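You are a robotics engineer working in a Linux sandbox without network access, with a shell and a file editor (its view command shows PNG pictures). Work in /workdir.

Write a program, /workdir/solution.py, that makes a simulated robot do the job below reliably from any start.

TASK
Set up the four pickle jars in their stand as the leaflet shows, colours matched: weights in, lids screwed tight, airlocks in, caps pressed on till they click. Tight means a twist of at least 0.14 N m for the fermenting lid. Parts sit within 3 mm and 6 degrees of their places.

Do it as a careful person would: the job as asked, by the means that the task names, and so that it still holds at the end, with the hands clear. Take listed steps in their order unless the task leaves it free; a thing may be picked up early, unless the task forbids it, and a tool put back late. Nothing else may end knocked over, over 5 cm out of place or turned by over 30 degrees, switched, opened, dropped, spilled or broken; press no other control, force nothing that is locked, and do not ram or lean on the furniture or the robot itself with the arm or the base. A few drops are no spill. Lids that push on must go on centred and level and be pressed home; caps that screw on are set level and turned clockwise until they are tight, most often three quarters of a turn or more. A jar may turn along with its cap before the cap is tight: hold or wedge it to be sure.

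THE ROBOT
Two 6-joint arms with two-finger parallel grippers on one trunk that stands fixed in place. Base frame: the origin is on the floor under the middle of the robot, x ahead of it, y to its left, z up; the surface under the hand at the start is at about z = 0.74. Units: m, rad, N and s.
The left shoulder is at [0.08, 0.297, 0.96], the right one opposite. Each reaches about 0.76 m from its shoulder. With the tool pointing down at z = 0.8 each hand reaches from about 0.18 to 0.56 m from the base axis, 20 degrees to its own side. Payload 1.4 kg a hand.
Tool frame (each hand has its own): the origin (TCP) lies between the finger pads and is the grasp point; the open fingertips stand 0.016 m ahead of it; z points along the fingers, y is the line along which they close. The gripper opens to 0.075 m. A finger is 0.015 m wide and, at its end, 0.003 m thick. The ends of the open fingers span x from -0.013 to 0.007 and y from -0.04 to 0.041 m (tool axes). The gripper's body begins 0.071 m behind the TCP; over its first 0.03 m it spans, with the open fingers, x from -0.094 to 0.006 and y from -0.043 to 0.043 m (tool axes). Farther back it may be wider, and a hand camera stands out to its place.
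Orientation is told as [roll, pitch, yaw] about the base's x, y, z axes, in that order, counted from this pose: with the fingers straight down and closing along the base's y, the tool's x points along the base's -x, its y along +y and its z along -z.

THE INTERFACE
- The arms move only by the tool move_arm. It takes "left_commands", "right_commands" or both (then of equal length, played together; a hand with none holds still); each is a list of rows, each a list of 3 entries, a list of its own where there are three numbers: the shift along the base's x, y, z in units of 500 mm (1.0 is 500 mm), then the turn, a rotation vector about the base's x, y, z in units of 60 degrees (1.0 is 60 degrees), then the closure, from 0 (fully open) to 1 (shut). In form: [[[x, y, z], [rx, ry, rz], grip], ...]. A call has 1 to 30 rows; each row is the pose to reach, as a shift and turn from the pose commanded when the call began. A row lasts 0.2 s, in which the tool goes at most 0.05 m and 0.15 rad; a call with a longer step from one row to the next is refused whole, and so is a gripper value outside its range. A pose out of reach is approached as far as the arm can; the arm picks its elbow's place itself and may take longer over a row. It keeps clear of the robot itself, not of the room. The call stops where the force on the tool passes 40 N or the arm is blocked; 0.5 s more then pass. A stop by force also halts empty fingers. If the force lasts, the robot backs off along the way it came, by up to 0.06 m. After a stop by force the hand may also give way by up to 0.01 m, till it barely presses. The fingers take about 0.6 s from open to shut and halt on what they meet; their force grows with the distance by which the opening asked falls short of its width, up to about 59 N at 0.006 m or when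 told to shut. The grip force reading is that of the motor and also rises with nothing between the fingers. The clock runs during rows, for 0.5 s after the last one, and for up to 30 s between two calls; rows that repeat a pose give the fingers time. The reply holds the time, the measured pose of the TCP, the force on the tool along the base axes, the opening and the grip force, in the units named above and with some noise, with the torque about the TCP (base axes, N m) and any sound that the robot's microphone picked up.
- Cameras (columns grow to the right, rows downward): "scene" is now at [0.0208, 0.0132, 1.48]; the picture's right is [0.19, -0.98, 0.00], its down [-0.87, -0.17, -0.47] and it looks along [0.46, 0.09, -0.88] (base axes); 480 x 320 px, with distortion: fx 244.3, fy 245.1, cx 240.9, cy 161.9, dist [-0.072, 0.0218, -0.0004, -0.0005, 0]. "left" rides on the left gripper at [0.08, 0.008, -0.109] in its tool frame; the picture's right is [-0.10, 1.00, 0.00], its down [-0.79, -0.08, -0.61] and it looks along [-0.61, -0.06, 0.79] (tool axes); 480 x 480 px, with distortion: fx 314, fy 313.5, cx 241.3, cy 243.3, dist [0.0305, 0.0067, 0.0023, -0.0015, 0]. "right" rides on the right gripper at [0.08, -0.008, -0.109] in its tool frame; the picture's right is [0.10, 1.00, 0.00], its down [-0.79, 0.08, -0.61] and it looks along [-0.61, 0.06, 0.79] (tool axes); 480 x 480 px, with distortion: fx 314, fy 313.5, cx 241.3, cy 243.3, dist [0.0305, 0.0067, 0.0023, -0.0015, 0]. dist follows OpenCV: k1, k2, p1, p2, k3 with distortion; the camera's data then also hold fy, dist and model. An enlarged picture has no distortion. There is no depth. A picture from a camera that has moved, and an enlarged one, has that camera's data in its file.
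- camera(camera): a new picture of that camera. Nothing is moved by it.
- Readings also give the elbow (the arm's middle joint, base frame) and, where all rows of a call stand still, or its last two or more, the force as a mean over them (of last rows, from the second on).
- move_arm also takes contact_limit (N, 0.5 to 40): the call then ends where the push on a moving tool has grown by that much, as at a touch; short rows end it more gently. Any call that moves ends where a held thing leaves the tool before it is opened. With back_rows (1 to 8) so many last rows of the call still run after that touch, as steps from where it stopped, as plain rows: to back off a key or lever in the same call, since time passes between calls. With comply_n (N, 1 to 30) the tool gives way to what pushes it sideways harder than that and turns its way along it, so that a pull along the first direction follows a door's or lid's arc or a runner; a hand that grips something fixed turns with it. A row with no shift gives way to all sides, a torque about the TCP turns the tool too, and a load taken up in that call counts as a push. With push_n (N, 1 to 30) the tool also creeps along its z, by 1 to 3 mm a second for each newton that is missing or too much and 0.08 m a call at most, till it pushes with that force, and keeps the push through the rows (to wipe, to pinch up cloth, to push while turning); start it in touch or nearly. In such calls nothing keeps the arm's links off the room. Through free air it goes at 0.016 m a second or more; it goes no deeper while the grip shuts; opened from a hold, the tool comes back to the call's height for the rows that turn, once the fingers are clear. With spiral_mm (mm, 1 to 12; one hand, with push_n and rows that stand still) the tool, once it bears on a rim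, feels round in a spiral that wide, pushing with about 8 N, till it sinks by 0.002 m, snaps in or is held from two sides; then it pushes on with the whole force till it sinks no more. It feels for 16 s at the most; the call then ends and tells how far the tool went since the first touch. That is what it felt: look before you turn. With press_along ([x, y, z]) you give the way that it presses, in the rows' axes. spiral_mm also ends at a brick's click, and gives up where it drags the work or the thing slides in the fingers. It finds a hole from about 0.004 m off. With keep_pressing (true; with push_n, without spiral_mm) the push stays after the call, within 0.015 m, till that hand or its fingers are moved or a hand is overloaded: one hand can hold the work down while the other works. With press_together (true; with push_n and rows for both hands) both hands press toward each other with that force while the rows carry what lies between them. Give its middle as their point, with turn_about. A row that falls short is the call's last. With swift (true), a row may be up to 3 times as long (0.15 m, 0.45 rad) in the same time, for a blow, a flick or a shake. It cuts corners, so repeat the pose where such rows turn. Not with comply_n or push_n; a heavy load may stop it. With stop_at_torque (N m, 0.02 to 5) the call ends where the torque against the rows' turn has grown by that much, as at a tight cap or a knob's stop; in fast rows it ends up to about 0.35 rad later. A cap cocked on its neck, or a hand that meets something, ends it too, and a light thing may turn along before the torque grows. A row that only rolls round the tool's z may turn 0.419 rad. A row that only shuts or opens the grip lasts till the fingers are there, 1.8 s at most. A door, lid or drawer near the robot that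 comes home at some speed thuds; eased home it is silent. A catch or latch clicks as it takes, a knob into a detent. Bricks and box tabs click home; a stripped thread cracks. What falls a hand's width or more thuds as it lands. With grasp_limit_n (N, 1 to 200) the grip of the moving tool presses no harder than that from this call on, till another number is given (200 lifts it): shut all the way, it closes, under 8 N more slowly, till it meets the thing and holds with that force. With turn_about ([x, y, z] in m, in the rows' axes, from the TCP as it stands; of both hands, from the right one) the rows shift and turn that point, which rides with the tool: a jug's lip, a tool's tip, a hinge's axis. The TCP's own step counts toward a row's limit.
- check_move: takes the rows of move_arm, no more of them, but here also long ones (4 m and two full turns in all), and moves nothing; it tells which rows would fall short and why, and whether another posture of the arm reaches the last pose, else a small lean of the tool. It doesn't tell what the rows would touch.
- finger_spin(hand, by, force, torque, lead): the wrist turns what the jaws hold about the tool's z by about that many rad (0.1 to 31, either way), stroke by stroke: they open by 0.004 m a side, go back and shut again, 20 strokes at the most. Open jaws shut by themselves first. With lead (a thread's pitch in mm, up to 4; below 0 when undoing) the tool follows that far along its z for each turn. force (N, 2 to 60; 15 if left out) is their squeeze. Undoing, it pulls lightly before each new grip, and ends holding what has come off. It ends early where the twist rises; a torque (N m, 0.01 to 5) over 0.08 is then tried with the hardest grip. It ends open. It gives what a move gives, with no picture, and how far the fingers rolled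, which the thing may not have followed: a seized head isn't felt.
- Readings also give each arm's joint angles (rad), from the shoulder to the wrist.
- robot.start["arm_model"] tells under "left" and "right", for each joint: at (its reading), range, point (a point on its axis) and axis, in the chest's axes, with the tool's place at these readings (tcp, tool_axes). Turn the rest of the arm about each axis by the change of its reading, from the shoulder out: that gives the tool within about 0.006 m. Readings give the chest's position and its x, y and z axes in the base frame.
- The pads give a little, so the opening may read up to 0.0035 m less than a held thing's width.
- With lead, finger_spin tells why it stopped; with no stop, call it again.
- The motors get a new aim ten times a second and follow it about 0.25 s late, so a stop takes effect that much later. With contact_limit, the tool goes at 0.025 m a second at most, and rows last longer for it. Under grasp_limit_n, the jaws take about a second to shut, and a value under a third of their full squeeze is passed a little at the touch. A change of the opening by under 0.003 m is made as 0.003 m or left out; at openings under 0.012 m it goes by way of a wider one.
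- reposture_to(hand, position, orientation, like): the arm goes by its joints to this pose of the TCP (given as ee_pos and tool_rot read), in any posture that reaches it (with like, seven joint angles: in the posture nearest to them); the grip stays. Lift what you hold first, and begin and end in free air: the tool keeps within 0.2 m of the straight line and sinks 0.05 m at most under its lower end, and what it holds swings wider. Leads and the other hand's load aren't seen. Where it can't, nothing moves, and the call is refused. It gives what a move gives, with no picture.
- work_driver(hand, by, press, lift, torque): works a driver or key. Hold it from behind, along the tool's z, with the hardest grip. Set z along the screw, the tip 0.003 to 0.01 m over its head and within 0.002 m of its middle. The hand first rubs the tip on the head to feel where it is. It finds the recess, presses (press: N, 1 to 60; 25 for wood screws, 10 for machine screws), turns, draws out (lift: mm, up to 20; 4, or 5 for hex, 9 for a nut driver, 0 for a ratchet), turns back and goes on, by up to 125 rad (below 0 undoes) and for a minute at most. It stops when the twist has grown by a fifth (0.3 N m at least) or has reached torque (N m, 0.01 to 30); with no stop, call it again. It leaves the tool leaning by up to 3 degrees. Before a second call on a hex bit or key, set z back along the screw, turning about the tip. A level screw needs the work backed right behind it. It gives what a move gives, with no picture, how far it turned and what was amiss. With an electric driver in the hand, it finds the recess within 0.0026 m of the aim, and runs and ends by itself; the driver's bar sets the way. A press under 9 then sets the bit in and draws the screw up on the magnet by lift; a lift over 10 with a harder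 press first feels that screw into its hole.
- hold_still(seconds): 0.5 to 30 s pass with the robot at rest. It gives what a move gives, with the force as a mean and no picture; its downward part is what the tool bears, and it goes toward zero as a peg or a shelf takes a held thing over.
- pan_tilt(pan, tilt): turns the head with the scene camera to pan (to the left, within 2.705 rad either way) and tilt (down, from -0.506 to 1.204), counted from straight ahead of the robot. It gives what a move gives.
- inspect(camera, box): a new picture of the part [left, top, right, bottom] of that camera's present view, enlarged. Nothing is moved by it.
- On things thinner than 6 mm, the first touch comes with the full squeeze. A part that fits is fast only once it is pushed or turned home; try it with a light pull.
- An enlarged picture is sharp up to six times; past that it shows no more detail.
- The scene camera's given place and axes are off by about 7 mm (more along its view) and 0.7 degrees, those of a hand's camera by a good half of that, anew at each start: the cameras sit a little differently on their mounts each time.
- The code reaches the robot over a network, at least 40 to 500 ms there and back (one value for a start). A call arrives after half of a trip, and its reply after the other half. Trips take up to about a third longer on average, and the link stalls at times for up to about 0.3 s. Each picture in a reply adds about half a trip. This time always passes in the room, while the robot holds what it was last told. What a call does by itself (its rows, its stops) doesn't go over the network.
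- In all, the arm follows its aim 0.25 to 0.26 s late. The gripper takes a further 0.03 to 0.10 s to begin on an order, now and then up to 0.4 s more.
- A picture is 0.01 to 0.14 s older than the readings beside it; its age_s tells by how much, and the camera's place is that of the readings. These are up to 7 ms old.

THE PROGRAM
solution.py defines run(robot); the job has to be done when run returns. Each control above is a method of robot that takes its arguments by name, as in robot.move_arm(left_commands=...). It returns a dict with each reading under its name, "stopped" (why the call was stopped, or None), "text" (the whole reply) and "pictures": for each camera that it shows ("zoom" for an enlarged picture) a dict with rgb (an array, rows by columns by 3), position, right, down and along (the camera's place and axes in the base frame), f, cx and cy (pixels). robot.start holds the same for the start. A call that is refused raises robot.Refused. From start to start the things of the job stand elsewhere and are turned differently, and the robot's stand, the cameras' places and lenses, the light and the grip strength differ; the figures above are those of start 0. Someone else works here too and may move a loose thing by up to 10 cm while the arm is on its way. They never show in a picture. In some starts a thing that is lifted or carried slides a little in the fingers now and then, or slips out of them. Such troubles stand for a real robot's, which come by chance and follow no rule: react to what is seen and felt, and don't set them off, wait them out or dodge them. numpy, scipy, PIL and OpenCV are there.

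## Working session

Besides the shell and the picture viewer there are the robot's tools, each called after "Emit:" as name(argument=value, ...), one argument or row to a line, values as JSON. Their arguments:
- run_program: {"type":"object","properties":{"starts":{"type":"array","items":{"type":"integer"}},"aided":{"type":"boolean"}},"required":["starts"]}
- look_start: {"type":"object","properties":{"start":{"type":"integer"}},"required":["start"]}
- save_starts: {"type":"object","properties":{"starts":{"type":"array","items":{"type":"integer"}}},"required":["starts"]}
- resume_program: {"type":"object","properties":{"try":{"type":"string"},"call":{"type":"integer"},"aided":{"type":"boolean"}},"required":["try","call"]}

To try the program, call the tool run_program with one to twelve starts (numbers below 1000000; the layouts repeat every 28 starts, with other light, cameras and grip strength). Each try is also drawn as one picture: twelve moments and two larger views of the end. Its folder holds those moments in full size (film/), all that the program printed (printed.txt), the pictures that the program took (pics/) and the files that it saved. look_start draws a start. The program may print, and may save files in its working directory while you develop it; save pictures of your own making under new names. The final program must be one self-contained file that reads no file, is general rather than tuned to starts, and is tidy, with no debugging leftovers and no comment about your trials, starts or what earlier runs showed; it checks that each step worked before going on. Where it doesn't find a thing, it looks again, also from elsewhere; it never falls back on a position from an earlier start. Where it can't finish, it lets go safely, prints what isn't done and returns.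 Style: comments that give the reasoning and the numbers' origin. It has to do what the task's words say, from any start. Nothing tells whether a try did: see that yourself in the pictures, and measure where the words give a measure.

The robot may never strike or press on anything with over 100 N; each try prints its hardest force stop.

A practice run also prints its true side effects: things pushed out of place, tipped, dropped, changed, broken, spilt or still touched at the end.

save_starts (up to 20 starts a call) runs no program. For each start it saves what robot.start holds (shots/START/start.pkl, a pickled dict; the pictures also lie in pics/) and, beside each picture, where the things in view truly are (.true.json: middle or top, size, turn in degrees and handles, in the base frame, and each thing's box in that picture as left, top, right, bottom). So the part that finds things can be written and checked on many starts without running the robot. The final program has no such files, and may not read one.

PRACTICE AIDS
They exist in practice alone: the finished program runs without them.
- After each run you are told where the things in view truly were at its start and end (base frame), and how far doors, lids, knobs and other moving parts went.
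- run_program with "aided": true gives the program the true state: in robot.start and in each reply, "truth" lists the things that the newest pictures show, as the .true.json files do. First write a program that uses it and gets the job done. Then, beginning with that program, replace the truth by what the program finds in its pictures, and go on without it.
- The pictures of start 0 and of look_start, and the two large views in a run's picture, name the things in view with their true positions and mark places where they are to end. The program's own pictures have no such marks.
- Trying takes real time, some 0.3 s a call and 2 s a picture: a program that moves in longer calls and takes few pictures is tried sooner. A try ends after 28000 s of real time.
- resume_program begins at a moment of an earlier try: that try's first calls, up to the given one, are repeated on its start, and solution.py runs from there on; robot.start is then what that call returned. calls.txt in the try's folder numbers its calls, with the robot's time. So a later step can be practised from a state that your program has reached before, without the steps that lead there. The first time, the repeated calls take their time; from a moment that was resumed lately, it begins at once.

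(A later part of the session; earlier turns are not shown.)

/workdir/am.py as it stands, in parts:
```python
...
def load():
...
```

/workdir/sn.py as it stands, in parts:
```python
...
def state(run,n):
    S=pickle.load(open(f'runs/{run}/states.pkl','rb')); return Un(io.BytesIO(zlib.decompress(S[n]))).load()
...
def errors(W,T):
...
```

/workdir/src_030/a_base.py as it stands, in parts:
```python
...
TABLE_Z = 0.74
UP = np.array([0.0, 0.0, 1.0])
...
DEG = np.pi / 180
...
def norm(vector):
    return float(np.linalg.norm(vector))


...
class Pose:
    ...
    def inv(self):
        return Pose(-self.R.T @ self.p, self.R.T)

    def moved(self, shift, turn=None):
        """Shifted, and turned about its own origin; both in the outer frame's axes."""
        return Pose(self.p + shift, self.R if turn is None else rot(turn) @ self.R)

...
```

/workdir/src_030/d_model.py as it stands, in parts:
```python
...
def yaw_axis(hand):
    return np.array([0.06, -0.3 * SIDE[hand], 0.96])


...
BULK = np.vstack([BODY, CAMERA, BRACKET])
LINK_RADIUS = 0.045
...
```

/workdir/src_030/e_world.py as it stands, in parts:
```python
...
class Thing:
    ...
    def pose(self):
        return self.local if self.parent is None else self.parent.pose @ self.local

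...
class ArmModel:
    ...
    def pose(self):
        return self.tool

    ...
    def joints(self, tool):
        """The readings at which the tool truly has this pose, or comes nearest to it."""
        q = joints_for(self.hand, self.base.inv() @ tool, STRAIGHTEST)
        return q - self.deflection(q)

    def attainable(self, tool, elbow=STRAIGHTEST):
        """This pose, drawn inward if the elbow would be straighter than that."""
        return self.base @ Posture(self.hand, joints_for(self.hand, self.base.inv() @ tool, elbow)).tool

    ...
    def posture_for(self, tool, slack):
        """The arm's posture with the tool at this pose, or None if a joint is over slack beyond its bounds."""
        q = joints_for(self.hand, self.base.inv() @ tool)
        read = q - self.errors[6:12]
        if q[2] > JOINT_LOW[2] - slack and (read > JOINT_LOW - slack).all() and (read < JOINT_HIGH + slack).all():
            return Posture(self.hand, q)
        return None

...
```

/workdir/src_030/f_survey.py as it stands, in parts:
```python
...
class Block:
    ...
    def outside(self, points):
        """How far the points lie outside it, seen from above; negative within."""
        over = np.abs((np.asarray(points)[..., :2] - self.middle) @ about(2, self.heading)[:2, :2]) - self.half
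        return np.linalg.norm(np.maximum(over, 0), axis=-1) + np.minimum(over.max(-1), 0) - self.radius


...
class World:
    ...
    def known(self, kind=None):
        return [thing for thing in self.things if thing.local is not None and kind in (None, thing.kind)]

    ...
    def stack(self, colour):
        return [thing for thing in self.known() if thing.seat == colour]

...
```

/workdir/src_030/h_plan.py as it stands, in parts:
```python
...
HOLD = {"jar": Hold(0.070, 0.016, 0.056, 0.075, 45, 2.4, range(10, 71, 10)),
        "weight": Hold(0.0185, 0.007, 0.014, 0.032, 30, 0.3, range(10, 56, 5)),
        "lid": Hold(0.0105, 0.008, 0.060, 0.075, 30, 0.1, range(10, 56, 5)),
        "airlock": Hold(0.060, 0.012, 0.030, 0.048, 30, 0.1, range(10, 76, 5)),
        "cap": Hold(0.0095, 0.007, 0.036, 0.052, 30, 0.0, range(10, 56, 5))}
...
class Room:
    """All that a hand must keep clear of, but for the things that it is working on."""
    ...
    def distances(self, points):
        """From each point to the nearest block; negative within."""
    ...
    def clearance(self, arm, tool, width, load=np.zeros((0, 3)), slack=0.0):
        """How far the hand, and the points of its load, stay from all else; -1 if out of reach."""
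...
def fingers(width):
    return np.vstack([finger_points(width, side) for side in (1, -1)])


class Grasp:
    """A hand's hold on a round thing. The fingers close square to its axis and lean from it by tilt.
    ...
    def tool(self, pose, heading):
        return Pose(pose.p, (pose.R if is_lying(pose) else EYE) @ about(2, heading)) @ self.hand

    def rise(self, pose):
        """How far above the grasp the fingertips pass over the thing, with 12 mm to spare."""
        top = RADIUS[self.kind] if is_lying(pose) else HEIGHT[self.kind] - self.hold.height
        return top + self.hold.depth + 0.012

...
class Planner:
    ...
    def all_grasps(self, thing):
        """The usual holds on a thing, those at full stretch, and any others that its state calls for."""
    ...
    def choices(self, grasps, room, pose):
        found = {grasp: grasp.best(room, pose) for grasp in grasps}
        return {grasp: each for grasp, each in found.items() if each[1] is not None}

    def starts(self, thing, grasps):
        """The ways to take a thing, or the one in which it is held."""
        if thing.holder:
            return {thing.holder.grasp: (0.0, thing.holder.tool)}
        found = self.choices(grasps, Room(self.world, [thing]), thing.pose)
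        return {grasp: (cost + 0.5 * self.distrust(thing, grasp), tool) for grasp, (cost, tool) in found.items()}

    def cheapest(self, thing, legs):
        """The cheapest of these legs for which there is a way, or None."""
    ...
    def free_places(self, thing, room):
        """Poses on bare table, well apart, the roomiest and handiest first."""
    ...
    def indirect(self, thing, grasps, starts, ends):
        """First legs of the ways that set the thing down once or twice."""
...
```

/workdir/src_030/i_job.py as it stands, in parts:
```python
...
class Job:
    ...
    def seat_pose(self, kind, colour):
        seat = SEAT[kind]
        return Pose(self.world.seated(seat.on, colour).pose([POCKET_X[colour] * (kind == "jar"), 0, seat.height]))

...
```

Emit:
run_program(
  starts=[190,192,193,194,172,184,179,171,170,175,191,195],
)

```text
start 190: the program ran to its end; ended at 1589 s after 932 calls; force stops 0; side effects: none; picture: runs/030_start190/film.png
truly, at the start (base frame, m): pickle stand middle [0.461, 0.036, 0.753], turned -88.0 degrees; fermenting cabbage jar middle [0.468, -0.418, 0.787], turned 85.0 degrees; pickling weight middle [0.749, 0.335, 0.751], turned -122.0 degrees; airlock middle [0.652, 0.549, 0.777], turned 144.0 degrees; fermenting radish jar middle [0.4, 0.522, 0.787], turned -116.0 degrees; pickling weight middle [0.339, 0.378, 0.751], turned -103.0 degrees; airlock middle [0.505, 0.373, 0.777], turned 30.0 degrees; fermenting carrot jar middle [0.395, -0.279, 0.787], turned -8.0 degrees; pickling weight middle [0.461, 0.286, 0.751], turned -57.0 degrees; airlock middle [0.712, 0.399, 0.777], turned -74.0 degrees; fermenting beetroot jar middle [0.336, 0.045, 0.787], turned 159.0 degrees; pickling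 weight middle [0.319, 0.168, 0.751], turned 90.0 degrees; airlock middle [0.582, 0.226, 0.777], turned 152.0 degrees; fermenting lid middle [0.585, 0.123, 0.753], turned -155.0 degrees; airlock cap middle [0.34, -0.197, 0.746], turned -5.0 degrees; fermenting lid middle [0.357, -0.406, 0.753], turned -99.0 degrees
truly, at the end (base frame, m): pickle stand middle [0.461, 0.036, 0.753], turned -88.0 degrees; fermenting cabbage jar middle [0.461, 0.17, 0.798], turned 114.0 degrees; pickling weight middle [0.469, -0.098, 0.832], turned 142.0 degrees; airlock middle [0.467, -0.008, 0.884], turned 83.0 degrees; fermenting radish jar middle [0.464, 0.082, 0.798], turned 128.0 degrees; pickling weight middle [0.461, 0.171, 0.832], turned 170.0 degrees; airlock middle [0.461, 0.171, 0.884], turned 3.0 degrees; fermenting carrot jar middle [0.467, -0.008, 0.798], turned -57.0 degrees; airlock middle [0.471, -0.098, 0.884], turned -128.0 degrees; fermenting beetroot jar middle [0.471, -0.098, 0.798], turned 99.0 degrees; pickling weight middle [0.467, -0.007, 0.832], turned -15.0 degrees; airlock middle [0.464, 0.082, 0.884], turned 130.0 degrees; fermenting lid middle [0.461, 0.17, 0.846], turned 78.0 degrees; airlock cap middle [0.471, -0.098, 0.919], turned -1.0 degrees; fermenting lid middle [0.464, 0.082, 0.846], turned -164.0 degrees; airlock cap middle [0.467, -0.008, 0.919], turned -174.0 degrees
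the yellow jar is not where it should be; looking again
All four jars are set up.

start 192: the program ran to its end; ended at 1365 s after 908 calls; force stops 0; side effects: none; picture: runs/030_start192/film.png
truly, at the start (base frame, m): pickle stand middle [0.419, -0.06, 0.753], turned -90.0 degrees; fermenting cabbage jar middle [0.383, -0.342, 0.787], turned 133.0 degrees; pickling weight middle [0.213, -0.009, 0.751], turned 121.0 degrees; airlock middle [0.322, 0.214, 0.777], turned -78.0 degrees; fermenting radish jar middle [0.528, 0.457, 0.787], turned 2.0 degrees; pickling weight middle [0.324, 0.05, 0.751], turned 64.0 degrees; airlock middle [0.317, 0.405, 0.777], turned -10.0 degrees; fermenting carrot jar middle [0.312, -0.219, 0.787], turned -97.0 degrees; pickling weight middle [0.241, 0.302, 0.751], turned -33.0 degrees; airlock middle [0.589, 0.162, 0.777], turned -26.0 degrees; fermenting beetroot jar middle [0.41, 0.37, 0.787], turned 6.0 degrees; pickling weight middle [0.409, 0.26, 0.751], turned -65.0 degrees; fermenting lid middle [0.537, 0.061, 0.753], turned 10.0 degrees; airlock cap middle [0.259, -0.302, 0.746], turned 109.0 degrees; fermenting lid middle [0.411, -0.499, 0.753], turned 15.0 degrees; airlock cap middle [0.497, -0.399, 0.746], turned 108.0 degrees
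truly, at the end (base frame, m): pickle stand middle [0.419, -0.06, 0.753], turned -90.0 degrees; fermenting cabbage jar middle [0.425, 0.076, 0.798], turned 114.0 degrees; airlock middle [0.425, 0.076, 0.884], turned -93.0 degrees; fermenting radish jar middle [0.424, -0.014, 0.798], turned -108.0 degrees; pickling weight middle [0.425, -0.195, 0.832], turned -27.0 degrees; airlock middle [0.424, -0.014, 0.884], turned -75.0 degrees; fermenting carrot jar middle [0.424, -0.105, 0.798], turned -121.0 degrees; airlock middle [0.424, -0.105, 0.884], turned -60.0 degrees; fermenting beetroot jar middle [0.424, -0.195, 0.798], turned -145.0 degrees; pickling weight middle [0.425, 0.076, 0.832], turned -161.0 degrees; airlock middle [0.424, -0.195, 0.884], turned -66.0 degrees; fermenting lid middle [0.425, 0.076, 0.846], turned -154.0 degrees; airlock cap middle [0.424, -0.105, 0.919], turned 75.0 degrees; fermenting lid middle [0.424, -0.014, 0.846], turned -43.0 degrees; airlock cap middle [0.424, -0.195, 0.919], turned 135.0 degrees; fermenting lid middle [0.424, -0.105, 0.846], turned 118.0 degrees
the red lid is not where it should be; looking again
All four jars are set up.

start 193: the program ran to its end; ended at 1629 s after 993 calls; force stops 0; side effects: none; picture: runs/030_start193/film.png
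truly, at the start (base frame, m): pickle stand middle [0.466, -0.111, 0.753], turned -91.0 degrees; fermenting cabbage jar middle [0.353, -0.347, 0.787], turned -13.0 degrees; pickling weight middle [0.503, 0.371, 0.751], turned -59.0 degrees; airlock middle [0.595, 0.079, 0.777], turned 109.0 degrees; fermenting radish jar middle [0.666, 0.307, 0.787], turned 115.0 degrees; pickling weight middle [0.683, 0.215, 0.751], turned -109.0 degrees; airlock middle [0.281, 0.041, 0.777], turned 25.0 degrees; fermenting carrot jar middle [0.677, -0.482, 0.787], turned -70.0 degrees; pickling weight middle [0.35, 0.277, 0.751], turned 41.0 degrees; airlock middle [0.437, 0.377, 0.777], turned -135.0 degrees; fermenting beetroot jar middle [0.458, 0.277, 0.787], turned 113.0 degrees; pickling weight middle [0.502, 0.165, 0.751], turned -20.0 degrees; airlock middle [0.345, -0.06, 0.777], turned 26.0 degrees; fermenting lid middle [0.572, -0.157, 0.753], turned -163.0 degrees; airlock cap middle [0.342, -0.487, 0.746], turned 40.0 degrees; fermenting lid middle [0.587, -0.257, 0.753], turned 82.0 degrees
truly, at the end (base frame, m): pickle stand middle [0.47, -0.11, 0.753], turned -90.0 degrees; fermenting cabbage jar middle [0.474, 0.025, 0.798], turned -19.0 degrees; pickling weight middle [0.476, -0.244, 0.832], turned 136.0 degrees; airlock middle [0.476, -0.065, 0.884], turned 90.0 degrees; fermenting radish jar middle [0.475, -0.065, 0.798], turned 3.0 degrees; airlock middle [0.476, -0.245, 0.884], turned -23.0 degrees; fermenting carrot jar middle [0.475, -0.155, 0.798], turned -45.0 degrees; pickling weight middle [0.474, 0.025, 0.832], turned -37.0 degrees; airlock middle [0.474, 0.026, 0.884], turned -178.0 degrees; fermenting beetroot jar middle [0.476, -0.245,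 0.798], turned 25.0 degrees; pickling weight middle [0.475, -0.063, 0.832], turned -99.0 degrees; airlock middle [0.476, -0.155, 0.884], turned 7.0 degrees; fermenting lid middle [0.474, 0.025, 0.846], turned 17.0 degrees; airlock cap middle [0.476, -0.245, 0.919], turned 80.0 degrees; fermenting lid middle [0.475, -0.065, 0.846], turned -84.0 degrees; airlock cap middle [0.476, -0.065, 0.919], turned -136.0 degrees
stopped in row 3 (left hand): the arm was blocked; the commanded pose is now the measured one; looking again
All four jars are set up.

start 194: the program ran to its end; ended at 1316 s after 904 calls; force stops 0; side effects: none; picture: runs/030_start194/film.png
truly, at the start (base frame, m): pickle stand middle [0.459, 0.113, 0.753], turned -90.0 degrees; fermenting cabbage jar middle [0.418, -0.14, 0.787], turned -58.0 degrees; pickling weight middle [0.303, 0.509, 0.751], turned -84.0 degrees; airlock middle [0.631, 0.585, 0.777], turned 111.0 degrees; fermenting radish jar middle [0.598, 0.191, 0.787], turned -93.0 degrees; pickling weight middle [0.257, 0.16, 0.751], turned 42.0 degrees; fermenting carrot jar middle [0.611, -0.217, 0.787], turned -73.0 degrees; pickling weight middle [0.464, 0.466, 0.751], turned 174.0 degrees; airlock middle [0.682, 0.389, 0.777], turned 109.0 degrees; fermenting beetroot jar middle [0.471, 0.58, 0.787], turned -5.0 degrees; pickling weight middle [0.3, 0.392, 0.751], turned -180.0 degrees; airlock middle [0.491, 0.37, 0.777], turned -101.0 degrees; fermenting lid middle [0.616, 0.101, 0.753], turned -156.0 degrees; airlock cap middle [0.557, -0.076, 0.746], turned -105.0 degrees; fermenting lid middle [0.243, 0.062, 0.753], turned 92.0 degrees; airlock cap middle [0.33, -0.386, 0.746], turned 136.0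 degrees
truly, at the end (base frame, m): pickle stand middle [0.459, 0.113, 0.753], turned -90.0 degrees; fermenting cabbage jar middle [0.463, 0.249, 0.798], turned -76.0 degrees; pickling weight middle [0.463, 0.248, 0.832], turned -161.0 degrees; airlock middle [0.463, 0.069, 0.884], turned 54.0 degrees; fermenting radish jar middle [0.464, 0.159, 0.798], turned -151.0 degrees; pickling weight middle [0.461, -0.022, 0.832], turned -21.0 degrees; airlock middle [0.463, -0.022, 0.884], turned -103.0 degrees; fermenting carrot jar middle [0.464, 0.069, 0.798], turned -67.0 degrees; pickling weight middle [0.462, 0.16, 0.832], turned 82.0 degrees; airlock middle [0.463, 0.159, 0.884], turned 81.0 degrees; fermenting beetroot jar middle [0.463, -0.022, 0.798], turned -110.0 degrees; pickling weight middle [0.462, 0.07, 0.832], turned 86.0 degrees; airlock middle [0.463, 0.248, 0.884], turned -117.0 degrees; fermenting lid middle [0.463, 0.249, 0.846], turned 141.0 degrees; airlock cap middle [0.463, 0.069, 0.919], turned -74.0 degrees; fermenting lid middle [0.464, 0.159, 0.846], turned -124.0 degrees
All four jars are set up.

start 172: the program ran to its end; ended at 1675 s after 981 calls; force stops 0; side effects: none; picture: runs/030_start172/film.png
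truly, at the start (base frame, m): pickle stand middle [0.488, 0.043, 0.753], turned -100.0 degrees; fermenting cabbage jar middle [0.55, -0.207, 0.787], turned 72.0 degrees; pickling weight middle [0.339, 0.252, 0.751], turned 116.0 degrees; airlock middle [0.535, 0.298, 0.777], turned 137.0 degrees; fermenting radish jar middle [0.536, 0.391, 0.787], turned 32.0 degrees; pickling weight middle [0.402, 0.467, 0.751], turned -176.0 degrees; airlock middle [0.799, 0.426, 0.777], turned -117.0 degrees; fermenting carrot jar middle [0.568, -0.36, 0.787], turned 18.0 degrees; pickling weight middle [0.526, 0.585, 0.751], turned 122.0 degrees; airlock middle [0.631, 0.216, 0.777], turned 120.0 degrees; fermenting beetroot jar middle [0.721, 0.289, 0.787], turned 44.0 degrees; pickling weight middle [0.41, 0.361, 0.751], turned -51.0 degrees; airlock middle [0.365, 0.544, 0.777], turned 149.0 degrees; fermenting lid middle [0.642, -0.046, 0.753], turned 158.0 degrees; fermenting lid middle [0.343, -0.149, 0.753], turned 161.0 degrees; airlock cap middle [0.386, -0.231, 0.746], turned -39.0 degrees
truly, at the end (base frame, m): pickle stand middle [0.489, 0.043, 0.753], turned -100.0 degrees; fermenting cabbage jar middle [0.517, 0.175, 0.798], turned 93.0 degrees; pickling weight middle [0.515, 0.176, 0.832], turned 82.0 degrees; airlock middle [0.502, 0.086, 0.884], turned 111.0 degrees; fermenting radish jar middle [0.502, 0.087, 0.798], turned -96.0 degrees; pickling weight middle [0.487, 0.0, 0.832], turned 49.0 degrees; airlock middle [0.799, 0.426, 0.777], turned -117.0 degrees; fermenting carrot jar middle [0.486, -0.002, 0.798], turned -2.0 degrees; pickling weight middle [0.469, -0.092, 0.832], turned -12.0 degrees; airlock middle [0.486, -0.001, 0.884], turned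 109.0 degrees; fermenting beetroot jar middle [0.471, -0.092, 0.798], turned -14.0 degrees; pickling weight middle [0.502, 0.087, 0.832], turned -135.0 degrees; airlock middle [0.517, 0.175, 0.884], turned 98.0 degrees; fermenting lid middle [0.517, 0.175, 0.846], turned 32.0 degrees; airlock cap middle [0.645, -0.237, 0.746], turned 28.0 degrees; fermenting lid middle [0.502, 0.087, 0.846], turned 47.0 degrees
the red jar is not where it should be; looking again
no airlock is found that can be brought to its place; looking again
no airlock is found that can be brought to its place; looking again
no airlock is found that can be brought to its place; looking again
no airlock is found that can be brought to its place; looking again
no airlock is found that can be brought to its place; looking again
no airlock is found that can be brought to its place; looking again
no airlock is found that can be brought to its place; looking again
no airlock is found that can be brought to its place; looking again
no airlock is found that can be brought to its place; looking again
no airlock is found that can be brought to its place; looking again
Not done: purple airlock, purple cap

start 184: the program ran to its end; ended at 1416 s after 885 calls; force stops 0; side effects: none; picture: runs/030_start184/film.png
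truly, at the start (base frame, m): pickle stand middle [0.469, -0.01, 0.753], turned -90.0 degrees; fermenting cabbage jar middle [0.294, -0.521, 0.787], turned 127.0 degrees; pickling weight middle [0.282, 0.413, 0.751], turned 46.0 degrees; fermenting radish jar middle [0.585, 0.154, 0.787], turned -149.0 degrees; pickling weight middle [0.302, -0.025, 0.751], turned 61.0 degrees; airlock middle [0.356, 0.427, 0.777], turned -105.0 degrees; fermenting carrot jar middle [0.301, -0.318, 0.787], turned 127.0 degrees; pickling weight middle [0.308, 0.345, 0.751], turned -88.0 degrees; airlock middle [0.321, 0.165, 0.777], turned -58.0 degrees; fermenting beetroot jar middle [0.492, 0.418, 0.787], turned 164.0 degrees; pickling weight middle [0.479, 0.297, 0.751], turned 133.0 degrees; airlock middle [0.717, 0.334, 0.777], turned 0.0 degrees; fermenting lid middle [0.599, -0.005, 0.753], turned 93.0 degrees; airlock cap middle [0.58, -0.126, 0.746], turned 172.0 degrees; fermenting lid middle [0.327, -0.132, 0.753], turned -168.0 degrees; airlock cap middle [0.451, -0.289, 0.746], turned -104.0 degrees
truly, at the end (base frame, m): pickle stand middle [0.469, -0.01, 0.753], turned -90.0 degrees; fermenting cabbage jar middle [0.474, 0.125, 0.798], turned -175.0 degrees; airlock middle [0.474, -0.054, 0.884], turned -60.0 degrees; fermenting radish jar middle [0.475, 0.036, 0.798], turned 109.0 degrees; pickling weight middle [0.472, -0.144, 0.832], turned -34.0 degrees; airlock middle [0.475, 0.036, 0.884], turned -161.0 degrees; fermenting carrot jar middle [0.474, -0.054, 0.798], turned 117.0 degrees; pickling weight middle [0.473, 0.037, 0.832], turned 160.0 degrees; airlock middle [0.474, 0.125, 0.884], turned -53.0 degrees; fermenting beetroot jar middle [0.474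, -0.144, 0.798], turned 21.0 degrees; pickling weight middle [0.474, 0.125, 0.832], turned 48.0 degrees; airlock middle [0.474, -0.144, 0.884], turned -50.0 degrees; fermenting lid middle [0.474, 0.125, 0.846], turned -23.0 degrees; airlock cap middle [0.474, 0.125, 0.919], turned 139.0 degrees; fermenting lid middle [0.475, 0.036, 0.846], turned 43.0 degrees; airlock cap middle [0.474, -0.144, 0.919], turned -87.0 degrees
All four jars are set up.

start 179: the program ran to its end; ended at 1902 s after 1021 calls; force stops 0; side effects: none; picture: runs/030_start179/film.png
truly, at the start (base frame, m): pickle stand middle [0.516, -0.031, 0.753], turned -88.0 degrees; fermenting cabbage jar middle [0.635, -0.068, 0.787], turned 38.0 degrees; pickling weight middle [0.356, -0.031, 0.751], turned -141.0 degrees; airlock middle [0.706, 0.454, 0.777], turned -86.0 degrees; fermenting radish jar middle [0.342, 0.45, 0.787], turned 56.0 degrees; pickling weight middle [0.512, 0.398, 0.751], turned 105.0 degrees; airlock middle [0.583, 0.483, 0.777], turned 5.0 degrees; fermenting carrot jar middle [0.336, -0.24, 0.787], turned -118.0 degrees; pickling weight middle [0.334, 0.301, 0.751], turned 57.0 degrees; airlock middle [0.426, 0.396, 0.777], turned -120.0 degrees; fermenting beetroot jar middle [0.63, 0.152, 0.787], turned -142.0 degrees; pickling weight middle [0.76, 0.354, 0.751], turned 57.0 degrees; airlock middle [0.403, 0.039, 0.777], turned -16.0 degrees; fermenting lid middle [0.366, 0.118, 0.753], turned -146.0 degrees; airlock cap middle [0.485, -0.341, 0.746], turned 145.0 degrees; fermenting lid middle [0.582, -0.425, 0.753], turned -126.0 degrees
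truly, at the end (base frame, m): pickle stand middle [0.516, -0.031, 0.753], turned -88.0 degrees; fermenting cabbage jar middle [0.518, 0.103, 0.798], turned 32.0 degrees; airlock middle [0.518, 0.103, 0.884], turned -122.0 degrees; fermenting radish jar middle [0.521, 0.015, 0.798], turned -59.0 degrees; pickling weight middle [0.52, 0.016, 0.832], turned 22.0 degrees; airlock middle [0.523, -0.075, 0.884], turned -54.0 degrees; fermenting carrot jar middle [0.523, -0.075, 0.798], turned -175.0 degrees; pickling weight middle [0.518, 0.105, 0.832], turned 5.0 degrees; airlock middle [0.521, 0.015, 0.884], turned -168.0 degrees; fermenting beetroot jar middle [0.525, -0.167, 0.798], turned 138.0 degrees; pickling weight middle [0.521, -0.075, 0.832], turned -71.0 degrees; airlock middle [0.526, -0.167, 0.884], turned -45.0 degrees; fermenting lid middle [0.518, 0.103, 0.846], turned 101.0 degrees; airlock cap middle [0.526, -0.167, 0.919], turned 164.0 degrees; fermenting lid middle [0.521, 0.015, 0.846], turned 169.0 degrees; airlock cap middle [0.523, -0.075, 0.919], turned 11.0 degrees
All four jars are set up.

start 171: the program ran to its end; ended at 1473 s after 959 calls; force stops 0; side effects: none; picture: runs/030_start171/film.png
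truly, at the start (base frame, m): pickle stand middle [0.413, -0.078, 0.753], turned -91.0 degrees; fermenting cabbage jar middle [0.429, -0.345, 0.787], turned -116.0 degrees; pickling weight middle [0.44, 0.47, 0.751], turned 50.0 degrees; airlock middle [0.577, 0.199, 0.777], turned -142.0 degrees; fermenting radish jar middle [0.647, 0.332, 0.787], turned 131.0 degrees; pickling weight middle [0.582, 0.05, 0.751], turned -54.0 degrees; airlock middle [0.561, -0.055, 0.777], turned -158.0 degrees; fermenting carrot jar middle [0.554, -0.141, 0.787], turned -105.0 degrees; pickling weight middle [0.291, 0.405, 0.751], turned -101.0 degrees; airlock middle [0.275, 0.253, 0.777], turned 179.0 degrees; fermenting beetroot jar middle [0.434, 0.183, 0.787], turned -173.0 degrees; pickling weight middle [0.42, 0.301, 0.751], turned 101.0 degrees; airlock middle [0.31, 0.129, 0.777], turned 25.0 degrees; fermenting lid middle [0.302, -0.009, 0.753], turned -145.0 degrees; airlock cap middle [0.343, -0.431, 0.746], turned 64.0 degrees; fermenting lid middle [0.307, -0.244, 0.753], turned -90.0 degrees
truly, at the end (base frame, m): pickle stand middle [0.412, -0.077, 0.753], turned -91.0 degrees; fermenting cabbage jar middle [0.419, 0.057, 0.798], turned -162.0 degrees; airlock middle [0.417, -0.123, 0.884], turned 165.0 degrees; fermenting radish jar middle [0.419, -0.032, 0.798], turned 24.0 degrees; pickling weight middle [0.414, -0.212, 0.832], turned -153.0 degrees; airlock middle [0.416, -0.213, 0.884], turned 160.0 degrees; fermenting carrot jar middle [0.418, -0.123, 0.798], turned -129.0 degrees; airlock middle [0.419, -0.032, 0.884], turned 128.0 degrees; fermenting beetroot jar middle [0.416, -0.213, 0.798], turned 112.0 degrees; pickling weight middle [0.419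, 0.057, 0.832], turned -30.0 degrees; airlock middle [0.42, 0.056, 0.884], turned 25.0 degrees; fermenting lid middle [0.419, 0.057, 0.846], turned 24.0 degrees; airlock cap middle [0.416, -0.213, 0.919], turned 100.0 degrees; fermenting lid middle [0.419, -0.032, 0.846], turned 114.0 degrees; airlock cap middle [0.419, -0.032, 0.919], turned -118.0 degrees; fermenting lid middle [0.418, -0.123, 0.846], turned 52.0 degrees
the green jar is not where it should be; looking again
All four jars are set up.

start 170: the program ran to its end; ended at 1982 s after 1096 calls; force stops 0; side effects: none; picture: runs/030_start170/film.png
truly, at the start (base frame, m): pickle stand middle [0.532, -0.05, 0.753], turned -92.0 degrees; fermenting cabbage jar middle [0.564, -0.408, 0.787], turned 103.0 degrees; pickling weight middle [0.285, 0.071, 0.751], turned -174.0 degrees; airlock middle [0.507, 0.23, 0.777], turned -55.0 degrees; fermenting radish jar middle [0.658, 0.415, 0.787], turned -156.0 degrees; pickling weight middle [0.267, 0.175, 0.751], turned 0.0 degrees; airlock middle [0.398, 0.266, 0.777], turned -9.0 degrees; pickling weight middle [0.391, 0.332, 0.751], turned -133.0 degrees; airlock middle [0.636, 0.004, 0.777], turned -14.0 degrees; fermenting beetroot jar middle [0.499, 0.415, 0.787], turned -1.0 degrees; pickling weight middle [0.409, 0.046, 0.751], turned -158.0 degrees; airlock middle [0.725, 0.331, 0.777], turned -51.0 degrees; fermenting lid middle [0.36, -0.12, 0.753], turned 69.0 degrees; airlock cap middle [0.676, -0.244, 0.746], turned -68.0 degrees; fermenting lid middle [0.244, -0.308, 0.753], turned 77.0 degrees; airlock cap middle [0.429, -0.438, 0.746], turned -169.0 degrees
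truly, at the end (base frame, m): pickle stand middle [0.532, -0.05, 0.753], turned -92.0 degrees; fermenting cabbage jar middle [0.543, 0.085, 0.798], turned 82.0 degrees; pickling weight middle [0.532, -0.184, 0.832], turned 55.0 degrees; airlock middle [0.54, -0.005, 0.884], turned -80.0 degrees; fermenting radish jar middle [0.54, -0.005, 0.798], turned 91.0 degrees; pickling weight middle [0.534, -0.095, 0.832], turned -127.0 degrees; airlock middle [0.543, 0.085, 0.884], turned -29.0 degrees; fermenting carrot jar middle [0.536, -0.095, 0.798], turned -77.0 degrees; pickling weight middle [0.539, -0.006, 0.832], turned 162.0 degrees; airlock middle [0.534, -0.184, 0.884], turned -72.0 degrees; fermenting beetroot jar middle [0.533, -0.185, 0.798], turned -149.0 degrees; pickling weight middle [0.543, 0.086, 0.832], turned 138.0 degrees; airlock middle [0.536, -0.095, 0.884], turned -94.0 degrees; fermenting lid middle [0.543, 0.085, 0.846], turned -92.0 degrees; airlock cap middle [0.543, 0.085, 0.919], turned -83.0 degrees; fermenting lid middle [0.54, -0.005, 0.846], turned 85.0 degrees
the airlock is badly held; looking again
the airlock is badly held; looking again
All four jars are set up.

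start 175: the program ran to its end; ended at 1955 s after 996 calls; force stops 0; side effects: none; picture: runs/030_start175/film.png
truly, at the start (base frame, m): pickle stand middle [0.422, 0.032, 0.753], turned -93.0 degrees; fermenting cabbage jar middle [0.551, -0.389, 0.787], turned 136.0 degrees; pickling weight middle [0.194, 0.19, 0.751], turned 172.0 degrees; airlock middle [0.313, 0.476, 0.777], turned -9.0 degrees; fermenting radish jar middle [0.634, 0.382, 0.787], turned 73.0 degrees; pickling weight middle [0.24, 0.422, 0.751], turned -1.0 degrees; airlock middle [0.443, 0.582, 0.777], turned -101.0 degrees; fermenting carrot jar middle [0.266, -0.355, 0.787], turned 129.0 degrees; pickling weight middle [0.436, 0.403, 0.751], turned -163.0 degrees; airlock middle [0.345, 0.385, 0.777], turned -46.0 degrees; fermenting beetroot jar middle [0.541, 0.083, 0.787], turned 84.0 degrees; pickling weight middle [0.228, 0.354, 0.751], turned -6.0 degrees; airlock middle [0.589, 0.152, 0.777], turned -121.0 degrees; fermenting lid middle [0.275, 0.178, 0.753], turned -9.0 degrees; airlock cap middle [0.522, -0.086, 0.746], turned 8.0 degrees; fermenting lid middle [0.285, -0.157, 0.753], turned 105.0 degrees
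truly, at the end (base frame, m): pickle stand middle [0.422, 0.032, 0.753], turned -93.0 degrees; fermenting cabbage jar middle [0.433, 0.167, 0.798], turned 148.0 degrees; airlock middle [0.43, 0.076, 0.884], turned -75.0 degrees; fermenting radish jar middle [0.43, 0.076, 0.798], turned -108.0 degrees; airlock middle [0.425, -0.013, 0.884], turned -178.0 degrees; fermenting carrot jar middle [0.425, -0.013, 0.798], turned 150.0 degrees; pickling weight middle [0.432, 0.168, 0.832], turned 108.0 degrees; airlock middle [0.433, 0.167, 0.884], turned -83.0 degrees; fermenting beetroot jar middle [0.42, -0.104, 0.798], turned -3.0 degrees; airlock middle [0.42, -0.104, 0.884], turned -138.0 degrees; fermenting lid middle [0.433, 0.167, 0.846], turned -102.0 degrees; airlock cap middle [0.43, 0.076, 0.919], turned -2.0 degrees; fermenting lid middle [0.43, 0.076, 0.846], turned -95.0 degrees; airlock cap middle [0.42, -0.104, 0.919], turned 111.0 degrees; fermenting lid middle [0.425, -0.013, 0.846], turned 91.0 degrees; airlock cap middle [0.433, 0.167, 0.919], turned 0.0 degrees
the green jar is not where it should be; looking again
All four jars are set up.

start 191: the program ran to its end; ended at 1616 s after 989 calls; force stops 0; side effects: none; picture: runs/030_start191/film.png
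truly, at the start (base frame, m): pickle stand middle [0.519, -0.01, 0.753], turned -90.0 degrees; fermenting cabbage jar middle [0.635, 0.004, 0.787], turned 66.0 degrees; pickling weight middle [0.306, 0.049, 0.751], turned -61.0 degrees; airlock middle [0.58, 0.218, 0.755], turned -51.0 degrees; fermenting radish jar middle [0.418, 0.3, 0.787], turned 161.0 degrees; pickling weight middle [0.717, 0.382, 0.751], turned -42.0 degrees; airlock middle [0.44, 0.38, 0.777], turned -49.0 degrees; pickling weight middle [0.541, 0.462, 0.751], turned -78.0 degrees; airlock middle [0.64, 0.144, 0.777], turned 148.0 degrees; fermenting beetroot jar middle [0.513, 0.27, 0.787], turned -55.0 degrees; pickling weight middle [0.416, 0.149, 0.751], turned 125.0 degrees; airlock middle [0.341, 0.193, 0.777], turned -167.0 degrees; fermenting lid middle [0.403, 0.045, 0.753], turned -135.0 degrees; airlock cap middle [0.624, -0.21, 0.746], turned -27.0 degrees; fermenting lid middle [0.384, -0.194, 0.753], turned 145.0 degrees; airlock cap middle [0.566, -0.376, 0.746], turned -68.0 degrees
truly, at the end (base frame, m): pickle stand middle [0.519, -0.01, 0.753], turned -90.0 degrees; fermenting cabbage jar middle [0.526, 0.125, 0.798], turned 0.0 degrees; pickling weight middle [0.523, -0.145, 0.832], turned 141.0 degrees; airlock middle [0.524, -0.145, 0.884], turned 130.0 degrees; fermenting radish jar middle [0.526, 0.035, 0.798], turned 56.0 degrees; airlock middle [0.526, 0.035, 0.884], turned -91.0 degrees; fermenting carrot jar middle [0.524, -0.054, 0.798], turned 42.0 degrees; pickling weight middle [0.526, 0.124, 0.832], turned 169.0 degrees; airlock middle [0.524, -0.055, 0.884], turned 139.0 degrees; fermenting beetroot jar middle [0.524, -0.145, 0.798], turned 127.0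 degrees; pickling weight middle [0.525, 0.035, 0.832], turned 59.0 degrees; airlock middle [0.526, 0.125, 0.884], turned -165.0 degrees; fermenting lid middle [0.526, 0.125, 0.846], turned 49.0 degrees; airlock cap middle [0.526, 0.125, 0.919], turned 9.0 degrees; fermenting lid middle [0.526, 0.035, 0.846], turned 28.0 degrees; airlock cap middle [0.526, 0.035, 0.919], turned -21.0 degrees
All four jars are set up.

start 195: the program ran to its end; ended at 1422 s after 959 calls; force stops 0; side effects: none; picture: runs/030_start195/film.png
truly, at the start (base frame, m): pickle stand middle [0.519, -0.126, 0.753], turned -90.0 degrees; fermenting cabbage jar middle [0.48, -0.6, 0.787], turned -100.0 degrees; pickling weight middle [0.293, 0.125, 0.751], turned 42.0 degrees; airlock middle [0.545, 0.261, 0.777], turned -17.0 degrees; fermenting radish jar middle [0.535, 0.325, 0.787], turned -88.0 degrees; pickling weight middle [0.691, 0.248, 0.751], turned 120.0 degrees; airlock middle [0.782, 0.215, 0.777], turned 139.0 degrees; fermenting carrot jar middle [0.355, -0.522, 0.787], turned 159.0 degrees; pickling weight middle [0.508, 0.418, 0.751], turned 86.0 degrees; airlock middle [0.436, 0.259, 0.777], turned -136.0 degrees; fermenting beetroot jar middle [0.459, 0.189, 0.787], turned 80.0 degrees; pickling weight middle [0.344, 0.298, 0.751], turned 122.0 degrees; airlock middle [0.682, 0.074, 0.777], turned 120.0 degrees; fermenting lid middle [0.334, 0.013, 0.753], turned -180.0 degrees; airlock cap middle [0.629, -0.332, 0.746], turned -153.0 degrees; fermenting lid middle [0.538, -0.391, 0.753], turned 144.0 degrees
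truly, at the end (base frame, m): pickle stand middle [0.519, -0.126, 0.753], turned -90.0 degrees; fermenting cabbage jar middle [0.525, 0.009, 0.798], turned -77.0 degrees; airlock middle [0.524, -0.08, 0.884], turned -52.0 degrees; fermenting radish jar middle [0.524, -0.081, 0.798], turned 103.0 degrees; airlock middle [0.524, -0.261, 0.884], turned 65.0 degrees; fermenting carrot jar middle [0.524, -0.171, 0.798], turned 180.0 degrees; pickling weight middle [0.525, -0.078, 0.832], turned -124.0 degrees; airlock middle [0.525, 0.009, 0.884], turned -161.0 degrees; fermenting beetroot jar middle [0.524, -0.261, 0.798], turned 5.0 degrees; pickling weight middle [0.525, 0.009, 0.832], turned 44.0 degrees; airlock middle [0.524, -0.171, 0.884], turned 80.0 degrees; fermenting lid middle [0.525, 0.009, 0.846], turned 44.0 degrees; airlock cap middle [0.524, -0.08, 0.919], turned -140.0 degrees; fermenting lid middle [0.524, -0.081, 0.846], turned -51.0 degrees; airlock cap middle [0.525, 0.009, 0.919], turned -102.0 degrees; fermenting lid middle [0.524, -0.171, 0.846], turned -97.0 degrees
All four jars are set up.
```

```bash
cd /workdir; python3 ev.py 030; grep "missing\|PLAN airlock" runs/030_start172/trace.txt | cut -c1-120 | head -8; grep "review airlock" runs/030_start172/trace.txt | head -4
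```

```text
030_start170 1097 calls; carries 24 downs 22 w [] lids 535/26/0.42 560/25/0.42 560/25/0.32 505/22/0.38 caps ['14', '18', '18', '18'] | All four jars are set up.
     airlock is badly held 736,751 
030_start171 960 calls; carries 22 downs 20 w [] lids 530/25/0.26 555/24/0.31 535/22/0.3 510/24/0.29 caps ['14', '14', '18', '14'] | All four jars are set up.
     green jar is not where it should be 42 
030_start172 982 calls; carries 19 downs 20 w [] lids 510/24/0.25 540/24/0.3 520/24/0.31 490/22/0.27 caps ['22', '10', '18'] | Not done: purple airlock, purple cap
     red jar is not where it should be 42 
     no airlock is found that can be brought to its place 765,773,779,785 x10
030_start175 997 calls; carries 24 downs 20 w [] lids 490/22/0.27 595/26/0.39 510/24/0.27 530/25/0.31 caps ['14', '14', '14', '18'] | All four jars are set up.
     green jar is not where it should be 123 
030_start179 1022 calls; carries 23 downs 21 w [] lids 490/22/0.26 490/22/0.26 500/22/0.29 530/25/0.37 caps ['14', '18', '18', '18'] | All four jars are set up.
030_start184 886 calls; carries 20 downs 20 w [] lids 530/25/0.27 510/24/0.26 530/25/0.34 530/25/0.33 caps ['14', '14', '18', '18'] | All four jars are set up.
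030_start190 933 calls; carries 21 downs 21 w [] lids 570/26/0.25 490/22/0.28 510/24/0.3 510/24/0.31 caps ['14', '18', '18', '14'] | All four jars are set up.
     yellow jar is not where it should be 100 
030_start191 990 calls; carries 21 downs 22 w [] lids 615/28/0.32 535/22/0.27 520/22/0.32 560/25/0.38 caps ['18', '18', '18', '26'] | All four jars are set up.
030_start192 909 calls; carries 21 downs 20 w [] lids 490/22/0.26 530/25/0.27 530/25/0.26 490/22/0.27 caps ['18', '18', '10', '18'] | All four jars are set up.
     red lid is not where it should be 278 
030_start193 994 calls; carries 21 downs 27 w [] lids 490/22/0.27 490/22/0.32 525/22/0.27 510/24/0.34 caps ['14', '14', '18', '14'] | All four jars are set up.
     stopped in row 3 (left hand): arm was blocked 166 
030_start194 905 calls; carries 20 downs 20 w [] lids 490/22/0.29 490/22/0.29 490/22/0.29 510/24/0.27 caps ['18', '18', '14', '14'] | All four jars are set up.
030_start195 960 calls; carries 22 downs 20 w [] lids 490/22/0.3 490/22/0.26 640/25/0.31 505/22/0.25 caps ['18', '18', '18', '14'] | All four jars are set up.
36 missing []
50 missing []
673 PLAN airlock [0.3784 0.5503 0.74  ] green left 20 True 0.43 True
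705 PLAN airlock [0.5513 0.3054 0.7399] red left 25 True 0.55 True
736 PLAN airlock [0.6479 0.2244 0.74  ] yellow left 35 True 1.06 True
773 missing []
779 missing []
785 missing []
36   review airlock [0.3777 0.5513 0.74  ] 0.6
36   review airlock [0.5514 0.306  0.74  ] 0.67
36   review airlock [0.6484 0.225  0.74  ] 0.69
36   review airlock [0.8162 0.4382 0.74  ] 0.66
```

```bash
cd /workdir && cat > /tmp/a.py <<'EOF'
from sn import *
import pickle
for run in ('030_start172','028_start140','026_start116','030_start195'):
    try: S=pickle.load(open(f'runs/{run}/states.pkl','rb'))
    except Exception: continue
    j=state(run,min(S)); w=j.world; a=w.arms['left']
    t=max(w.known('airlock'),key=lambda t:t.pose.p[0])
    p=a.base.inv()(t.pose.p)-yaw_axis('left')
    print(run,t.pose.p,'in arm frame r',norm(p[:2]).__round__(4),'z',p[2].round(4),'offs',(a.errors[6:12]/DEG).round(1),'base',a.errors[:3].round(4),(a.errors[3:6]/DEG).round(2))
    if run!='030_start172': continue
    off=t.pose.p-yaw_axis('left'); away=np.arctan2(off[1],off[0])
    for h,d in ((0.068,0.005),(0.07,0.0),(0.07,-0.004),(0.05,0.0),(0.035,0.0)):
        for tilt in (65,70,72.5,75,76.5,80):
            g=Grasp(a,'airlock',tilt*DEG,HOLD['airlock']._replace(height=h,depth=d),False); tool=g.tool(t.pose,away)
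            miss=norm(a.attainable(tool,0.39).p-tool.p)
            q=a.joints(tool); q2=a.joints(tool.moved(UP*g.rise(t.pose)))
            print(h,d,tilt,'miss',round(miss*1e3,1),'q',q[1:4].round(2),'rise',q2[1:4].round(2),'bulk',round(tool(BULK)[:,2].min()-TABLE_Z,3))
EOF
python3 - < /tmp/a.py; python3 - <<'EOF'
import pickle
s=pickle.load(open('/workdir/shots/4/start.pkl','rb'))['arm_model']['left']
print([j['range'] for j in (s['joints'] if 'joints' in s else s) if isinstance(j,dict)] if not isinstance(s,dict) or 'joints' in s else s.keys())
EOF
```

```text
030_start172 [0.8162 0.4382 0.74  ] in arm frame r 0.7619 z -0.2317 offs [-0.3 -0.  -0.2 -2.9 -0.6 -0.7] base [0.0031 0.0054 0.002 ] [ 0.19 -0.7   0.11]
0.068 0.005 65 miss 21.7 q [1.52 0.38 0.15] rise [1.48 0.38 0.2 ] bulk 0.035
0.068 0.005 70 miss 10.1 q [1.56 0.38 0.03] rise [1.51 0.38 0.08] bulk 0.021
0.068 0.005 72.5 miss 5.2 q [ 1.57  0.38 -0.03] rise [1.53 0.38 0.01] bulk 0.014
0.068 0.005 75 miss 0.9 q [ 1.59  0.38 -0.09] rise [ 1.53  0.41 -0.07] bulk 0.008
0.068 0.005 76.5 miss 0.0 q [ 1.57  0.44 -0.17] rise [ 1.5   0.5  -0.15] bulk 0.004
0.068 0.005 80 miss 0.0 q [ 1.54  0.57 -0.32] rise [ 1.47  0.62 -0.3 ] bulk -0.005
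0.07 0.0 65 miss 17.9 q [1.51 0.38 0.17] rise [1.48 0.38 0.2 ] bulk 0.04
0.07 0.0 70 miss 5.9 q [1.55 0.38 0.04] rise [1.51 0.38 0.07] bulk 0.026
0.07 0.0 72.5 miss 0.8 q [ 1.57  0.38 -0.02] rise [1.53 0.38 0.01] bulk 0.019
0.07 0.0 75 miss 0.0 q [ 1.52  0.52 -0.16] rise [ 1.47  0.54 -0.14] bulk 0.012
0.07 0.0 76.5 miss 0.0 q [ 1.5   0.58 -0.23] rise [ 1.46  0.6  -0.21] bulk 0.008
0.07 0.0 80 miss 0.0 q [ 1.49  0.67 -0.37] rise [ 1.44  0.7  -0.35] bulk -0.001
0.07 -0.004 65 miss 15.0 q [1.5  0.38 0.17] rise [1.48 0.38 0.19] bulk 0.043
0.07 -0.004 70 miss 2.6 q [1.54 0.38 0.05] rise [1.52 0.38 0.07] bulk 0.028
0.07 -0.004 72.5 miss 0.0 q [ 1.51  0.49 -0.07] rise [ 1.48  0.5  -0.06] bulk 0.021
0.07 -0.004 75 miss 0.0 q [ 1.47  0.6  -0.2 ] rise [ 1.44  0.62 -0.18] bulk 0.014
0.07 -0.004 76.5 miss 0.0 q [ 1.46  0.65 -0.26] rise [ 1.43  0.67 -0.25] bulk 0.01
0.07 -0.004 80 miss 0.0 q [ 1.45  0.73 -0.39] rise [ 1.42  0.75 -0.38] bulk 0.001
0.05 0.0 65 miss 18.4 q [1.55 0.38 0.13] rise [1.48 0.38 0.2 ] bulk 0.02
0.05 0.0 70 miss 7.0 q [1.58 0.38 0.  ] rise [1.51 0.38 0.07] bulk 0.006
0.05 0.0 72.5 miss 2.3 q [ 1.6   0.38 -0.06] rise [1.53 0.38 0.01] bulk -0.001
0.05 0.0 75 miss 0.0 q [ 1.58  0.46 -0.17] rise [ 1.47  0.54 -0.14] bulk -0.008
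0.05 0.0 76.5 miss 0.0 q [ 1.57  0.52 -0.24] rise [ 1.46  0.6  -0.21] bulk -0.012
0.05 0.0 80 miss 0.0 q [ 1.55  0.61 -0.38] rise [ 1.44  0.7  -0.35] bulk -0.021
0.035 0.0 65 miss 19.2 q [1.58 0.38 0.1 ] rise [1.48 0.38 0.2 ] bulk 0.005
0.035 0.0 70 miss 8.4 q [ 1.61  0.38 -0.03] rise [1.51 0.38 0.07] bulk -0.009
0.035 0.0 72.5 miss 4.0 q [ 1.63  0.38 -0.09] rise [1.53 0.38 0.01] bulk -0.016
0.035 0.0 75 miss 0.2 q [ 1.65  0.38 -0.15] rise [ 1.47  0.54 -0.14] bulk -0.023
0.035 0.0 76.5 miss 0.0 q [ 1.63  0.46 -0.23] rise [ 1.46  0.6  -0.21] bulk -0.027
0.035 0.0 80 miss 0.0 q [ 1.61  0.55 -0.38] rise [ 1.44  0.7  -0.35] bulk -0.036
028_start140 [0.644  0.4318 0.74  ] in arm frame r 0.5782 z -0.2268 offs [0.7 0.2 0.  2.2 2.7 1.9] base [ 0.0207 -0.0082  0.001 ] [ 0.   -0.59 -0.34]
026_start116 [0.7946 0.4122 0.74  ] in arm frame r 0.7548 z -0.2309 offs [ 0.4  0.1 -0.3 -2.9 -0.7 -0.5] base [-0.0144 -0.0046  0.    ] [ 0.04 -0.83 -0.17]
030_start195 [0.7739 0.2175 0.74  ] in arm frame r 0.7242 z -0.2343 offs [-0.   0.5 -0.2 -0.4  1.6 -0. ] base [-0.0106 -0.0051  0.0002] [-0.03 -1.12  0.02]
dict_keys(['at', 'range', 'point', 'axis', 'slides', 'tcp', 'tool_axes'])
```

```bash
cd /workdir && cat > /tmp/a.py <<'EOF'
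from sn import *
j=state('030_start172',765); w=j.world; a=w.arms['left']; P=j.planner
t=[t for t in w.known('airlock') if not t.seat][0]; print(t.pose.p)
G=P.all_grasps(t); st=P.starts(t,G); print('starts',[(g.hold.depth,round(g.tilt/DEG,1),round(c,1)) for g,(c,_) in st.items()])
room=Room(w,[t]); off=t.pose.p-yaw_axis('left'); away=np.arctan2(off[1],off[0])
for g in G:
    if g.arm is a and not g.firm and g.tilt>1:
        tool=g.tool(t.pose,away); 
        print(g.hold.depth,round(g.tilt/DEG,1),[round(room.clearance(a,x,g.hold.opening,slack=0.03),4) for x in (tool,tool.moved(UP*g.rise(t.pose)))], a.joints(tool)[2].round(2))
print('table',w.table.middle,w.table.half,w.table.heading,'leaf',w.leaflet.middle,w.leaflet.half,'rack',w.rack.middle,w.rack.half,w.rack.heading)
g=[g for g in G if g.arm is a and g.hold.depth==0 and abs(g.tilt/DEG-75)<.1][0]; tool=g.tool(t.pose,away); po=a.posture_for(tool,0.03)
if po:
    links=np.vstack([a.base(po.points[2:5]), tool([-0.044, 0, -0.12])]); print(links.round(3),room.distances(links)-LINK_RADIUS)
if st:
    goal=j.seat_pose('airlock','purple'); ends=P.choices([g for g in G if g.firm],Room(w,w.stack('purple')),goal); print('ends',[(g.arm.hand,round(g.tilt/DEG)) for g in ends])
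    legs=P.indirect(t,G,st,ends); print('legs',len(legs),[(round(l.cost,1),l.pose.p[:2].round(2)) for l in sorted(legs,key=lambda l:l.cost)[:8]]); print(P.cheapest(t,legs))
    print([p.p[:2].round(2) for p in P.free_places(t,room)])
EOF
python3 - < /tmp/a.py
```

```text
[0.8147 0.4364 0.74  ]
starts []
0.005 70.0 [-1.0, -1.0] 0.39
0.005 72.5 [-1.0, -1.0] 0.39
0.005 75.0 [-1.0, np.float64(0.0126)] 0.39
0.005 76.5 [np.float64(0.0011), np.float64(0.0087)] 0.47
0.0 70.0 [-1.0, -1.0] 0.39
0.0 72.5 [-1.0, np.float64(0.0171)] 0.39
0.0 75.0 [np.float64(-0.0046), np.float64(0.0102)] 0.54
0.0 76.5 [np.float64(-0.0031), np.float64(0.0062)] 0.6
table [0.65   0.0468] [0.3739 0.665 ] 0.008384019142462645 leaf [ 0.8702 -0.02  ] [0.105  0.2303] rack [0.6403 0.3916] [0.0226 0.1216] 0.0003857617122062642
[[0.341 0.354 0.98 ]
 [0.583 0.395 0.923]
 [0.654 0.407 0.904]
 [0.698 0.415 0.892]] [0.1624 0.1233 0.1006 0.093 ]
```

```bash
cd /workdir && cat > /tmp/a.py <<'EOF'
from sn import *
j=state('030_start172',765); w=j.world; a=w.arms['left']; P=j.planner
t=[t for t in w.known('airlock') if not t.seat][0]
G=P.all_grasps(t); room=Room(w,[t]); off=t.pose.p-yaw_axis('left'); away=np.arctan2(off[1],off[0])
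g=[g for g in G if g.arm is a and g.hold.depth==0 and abs(g.tilt/DEG-75)<.1][0]; tool=g.tool(t.pose,away)
pts=tool(np.vstack([BULK,fingers(0.048)])); d=room.distances(pts); i=np.argmin(d); print(i,len(BULK),pts[i],d[i],tool.p,tool(BULK)[:,2].min())
for b in room.blocks:
    if b.outside(pts[i])<0.02: print(b.middle,b.half,b.top,b.radius,b.heading)
print([(str(x),x.pose.p[:2].round(3)) for x in w.known() if not x.seat])
EOF
python3 - < /tmp/a.py; grep -n "def find_rack" -A3 src/f_survey.py | head -3; ls runs/030_start172/film | head -20
```

```text
59 78 [0.6583 0.4285 0.7522] -0.004596938702645756 [0.8005 0.4338 0.818 ] 0.7522292695955547
[0.6403 0.3916] [0.0226 0.1216] 0.758 0.0 0.0003857617122062642
[('stand', array([0.511, 0.049])), ('airlock', array([0.815, 0.436])), ('cap', array([ 0.665, -0.228])), ('cap', array([ 0.533, -0.438])), ('cap', array([ 0.406, -0.224])), ('cap', array([ 0.483, -0.207]))]
310:    def find_rack(self, picture):
311-        """The low, dark wooden rack is whatever brown on the table no known thing accounts for."""
312-        red, blue = picture.rgb[..., 0], picture.rgb[..., 2]
00_0s.png
01_61s.png
02_100s.png
03_168s.png
04_274s.png
05_376s.png
06_583s.png
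07_767s.png
08_947s.png
09_1170s.png
10_1366s.png
11_1675s.png
```

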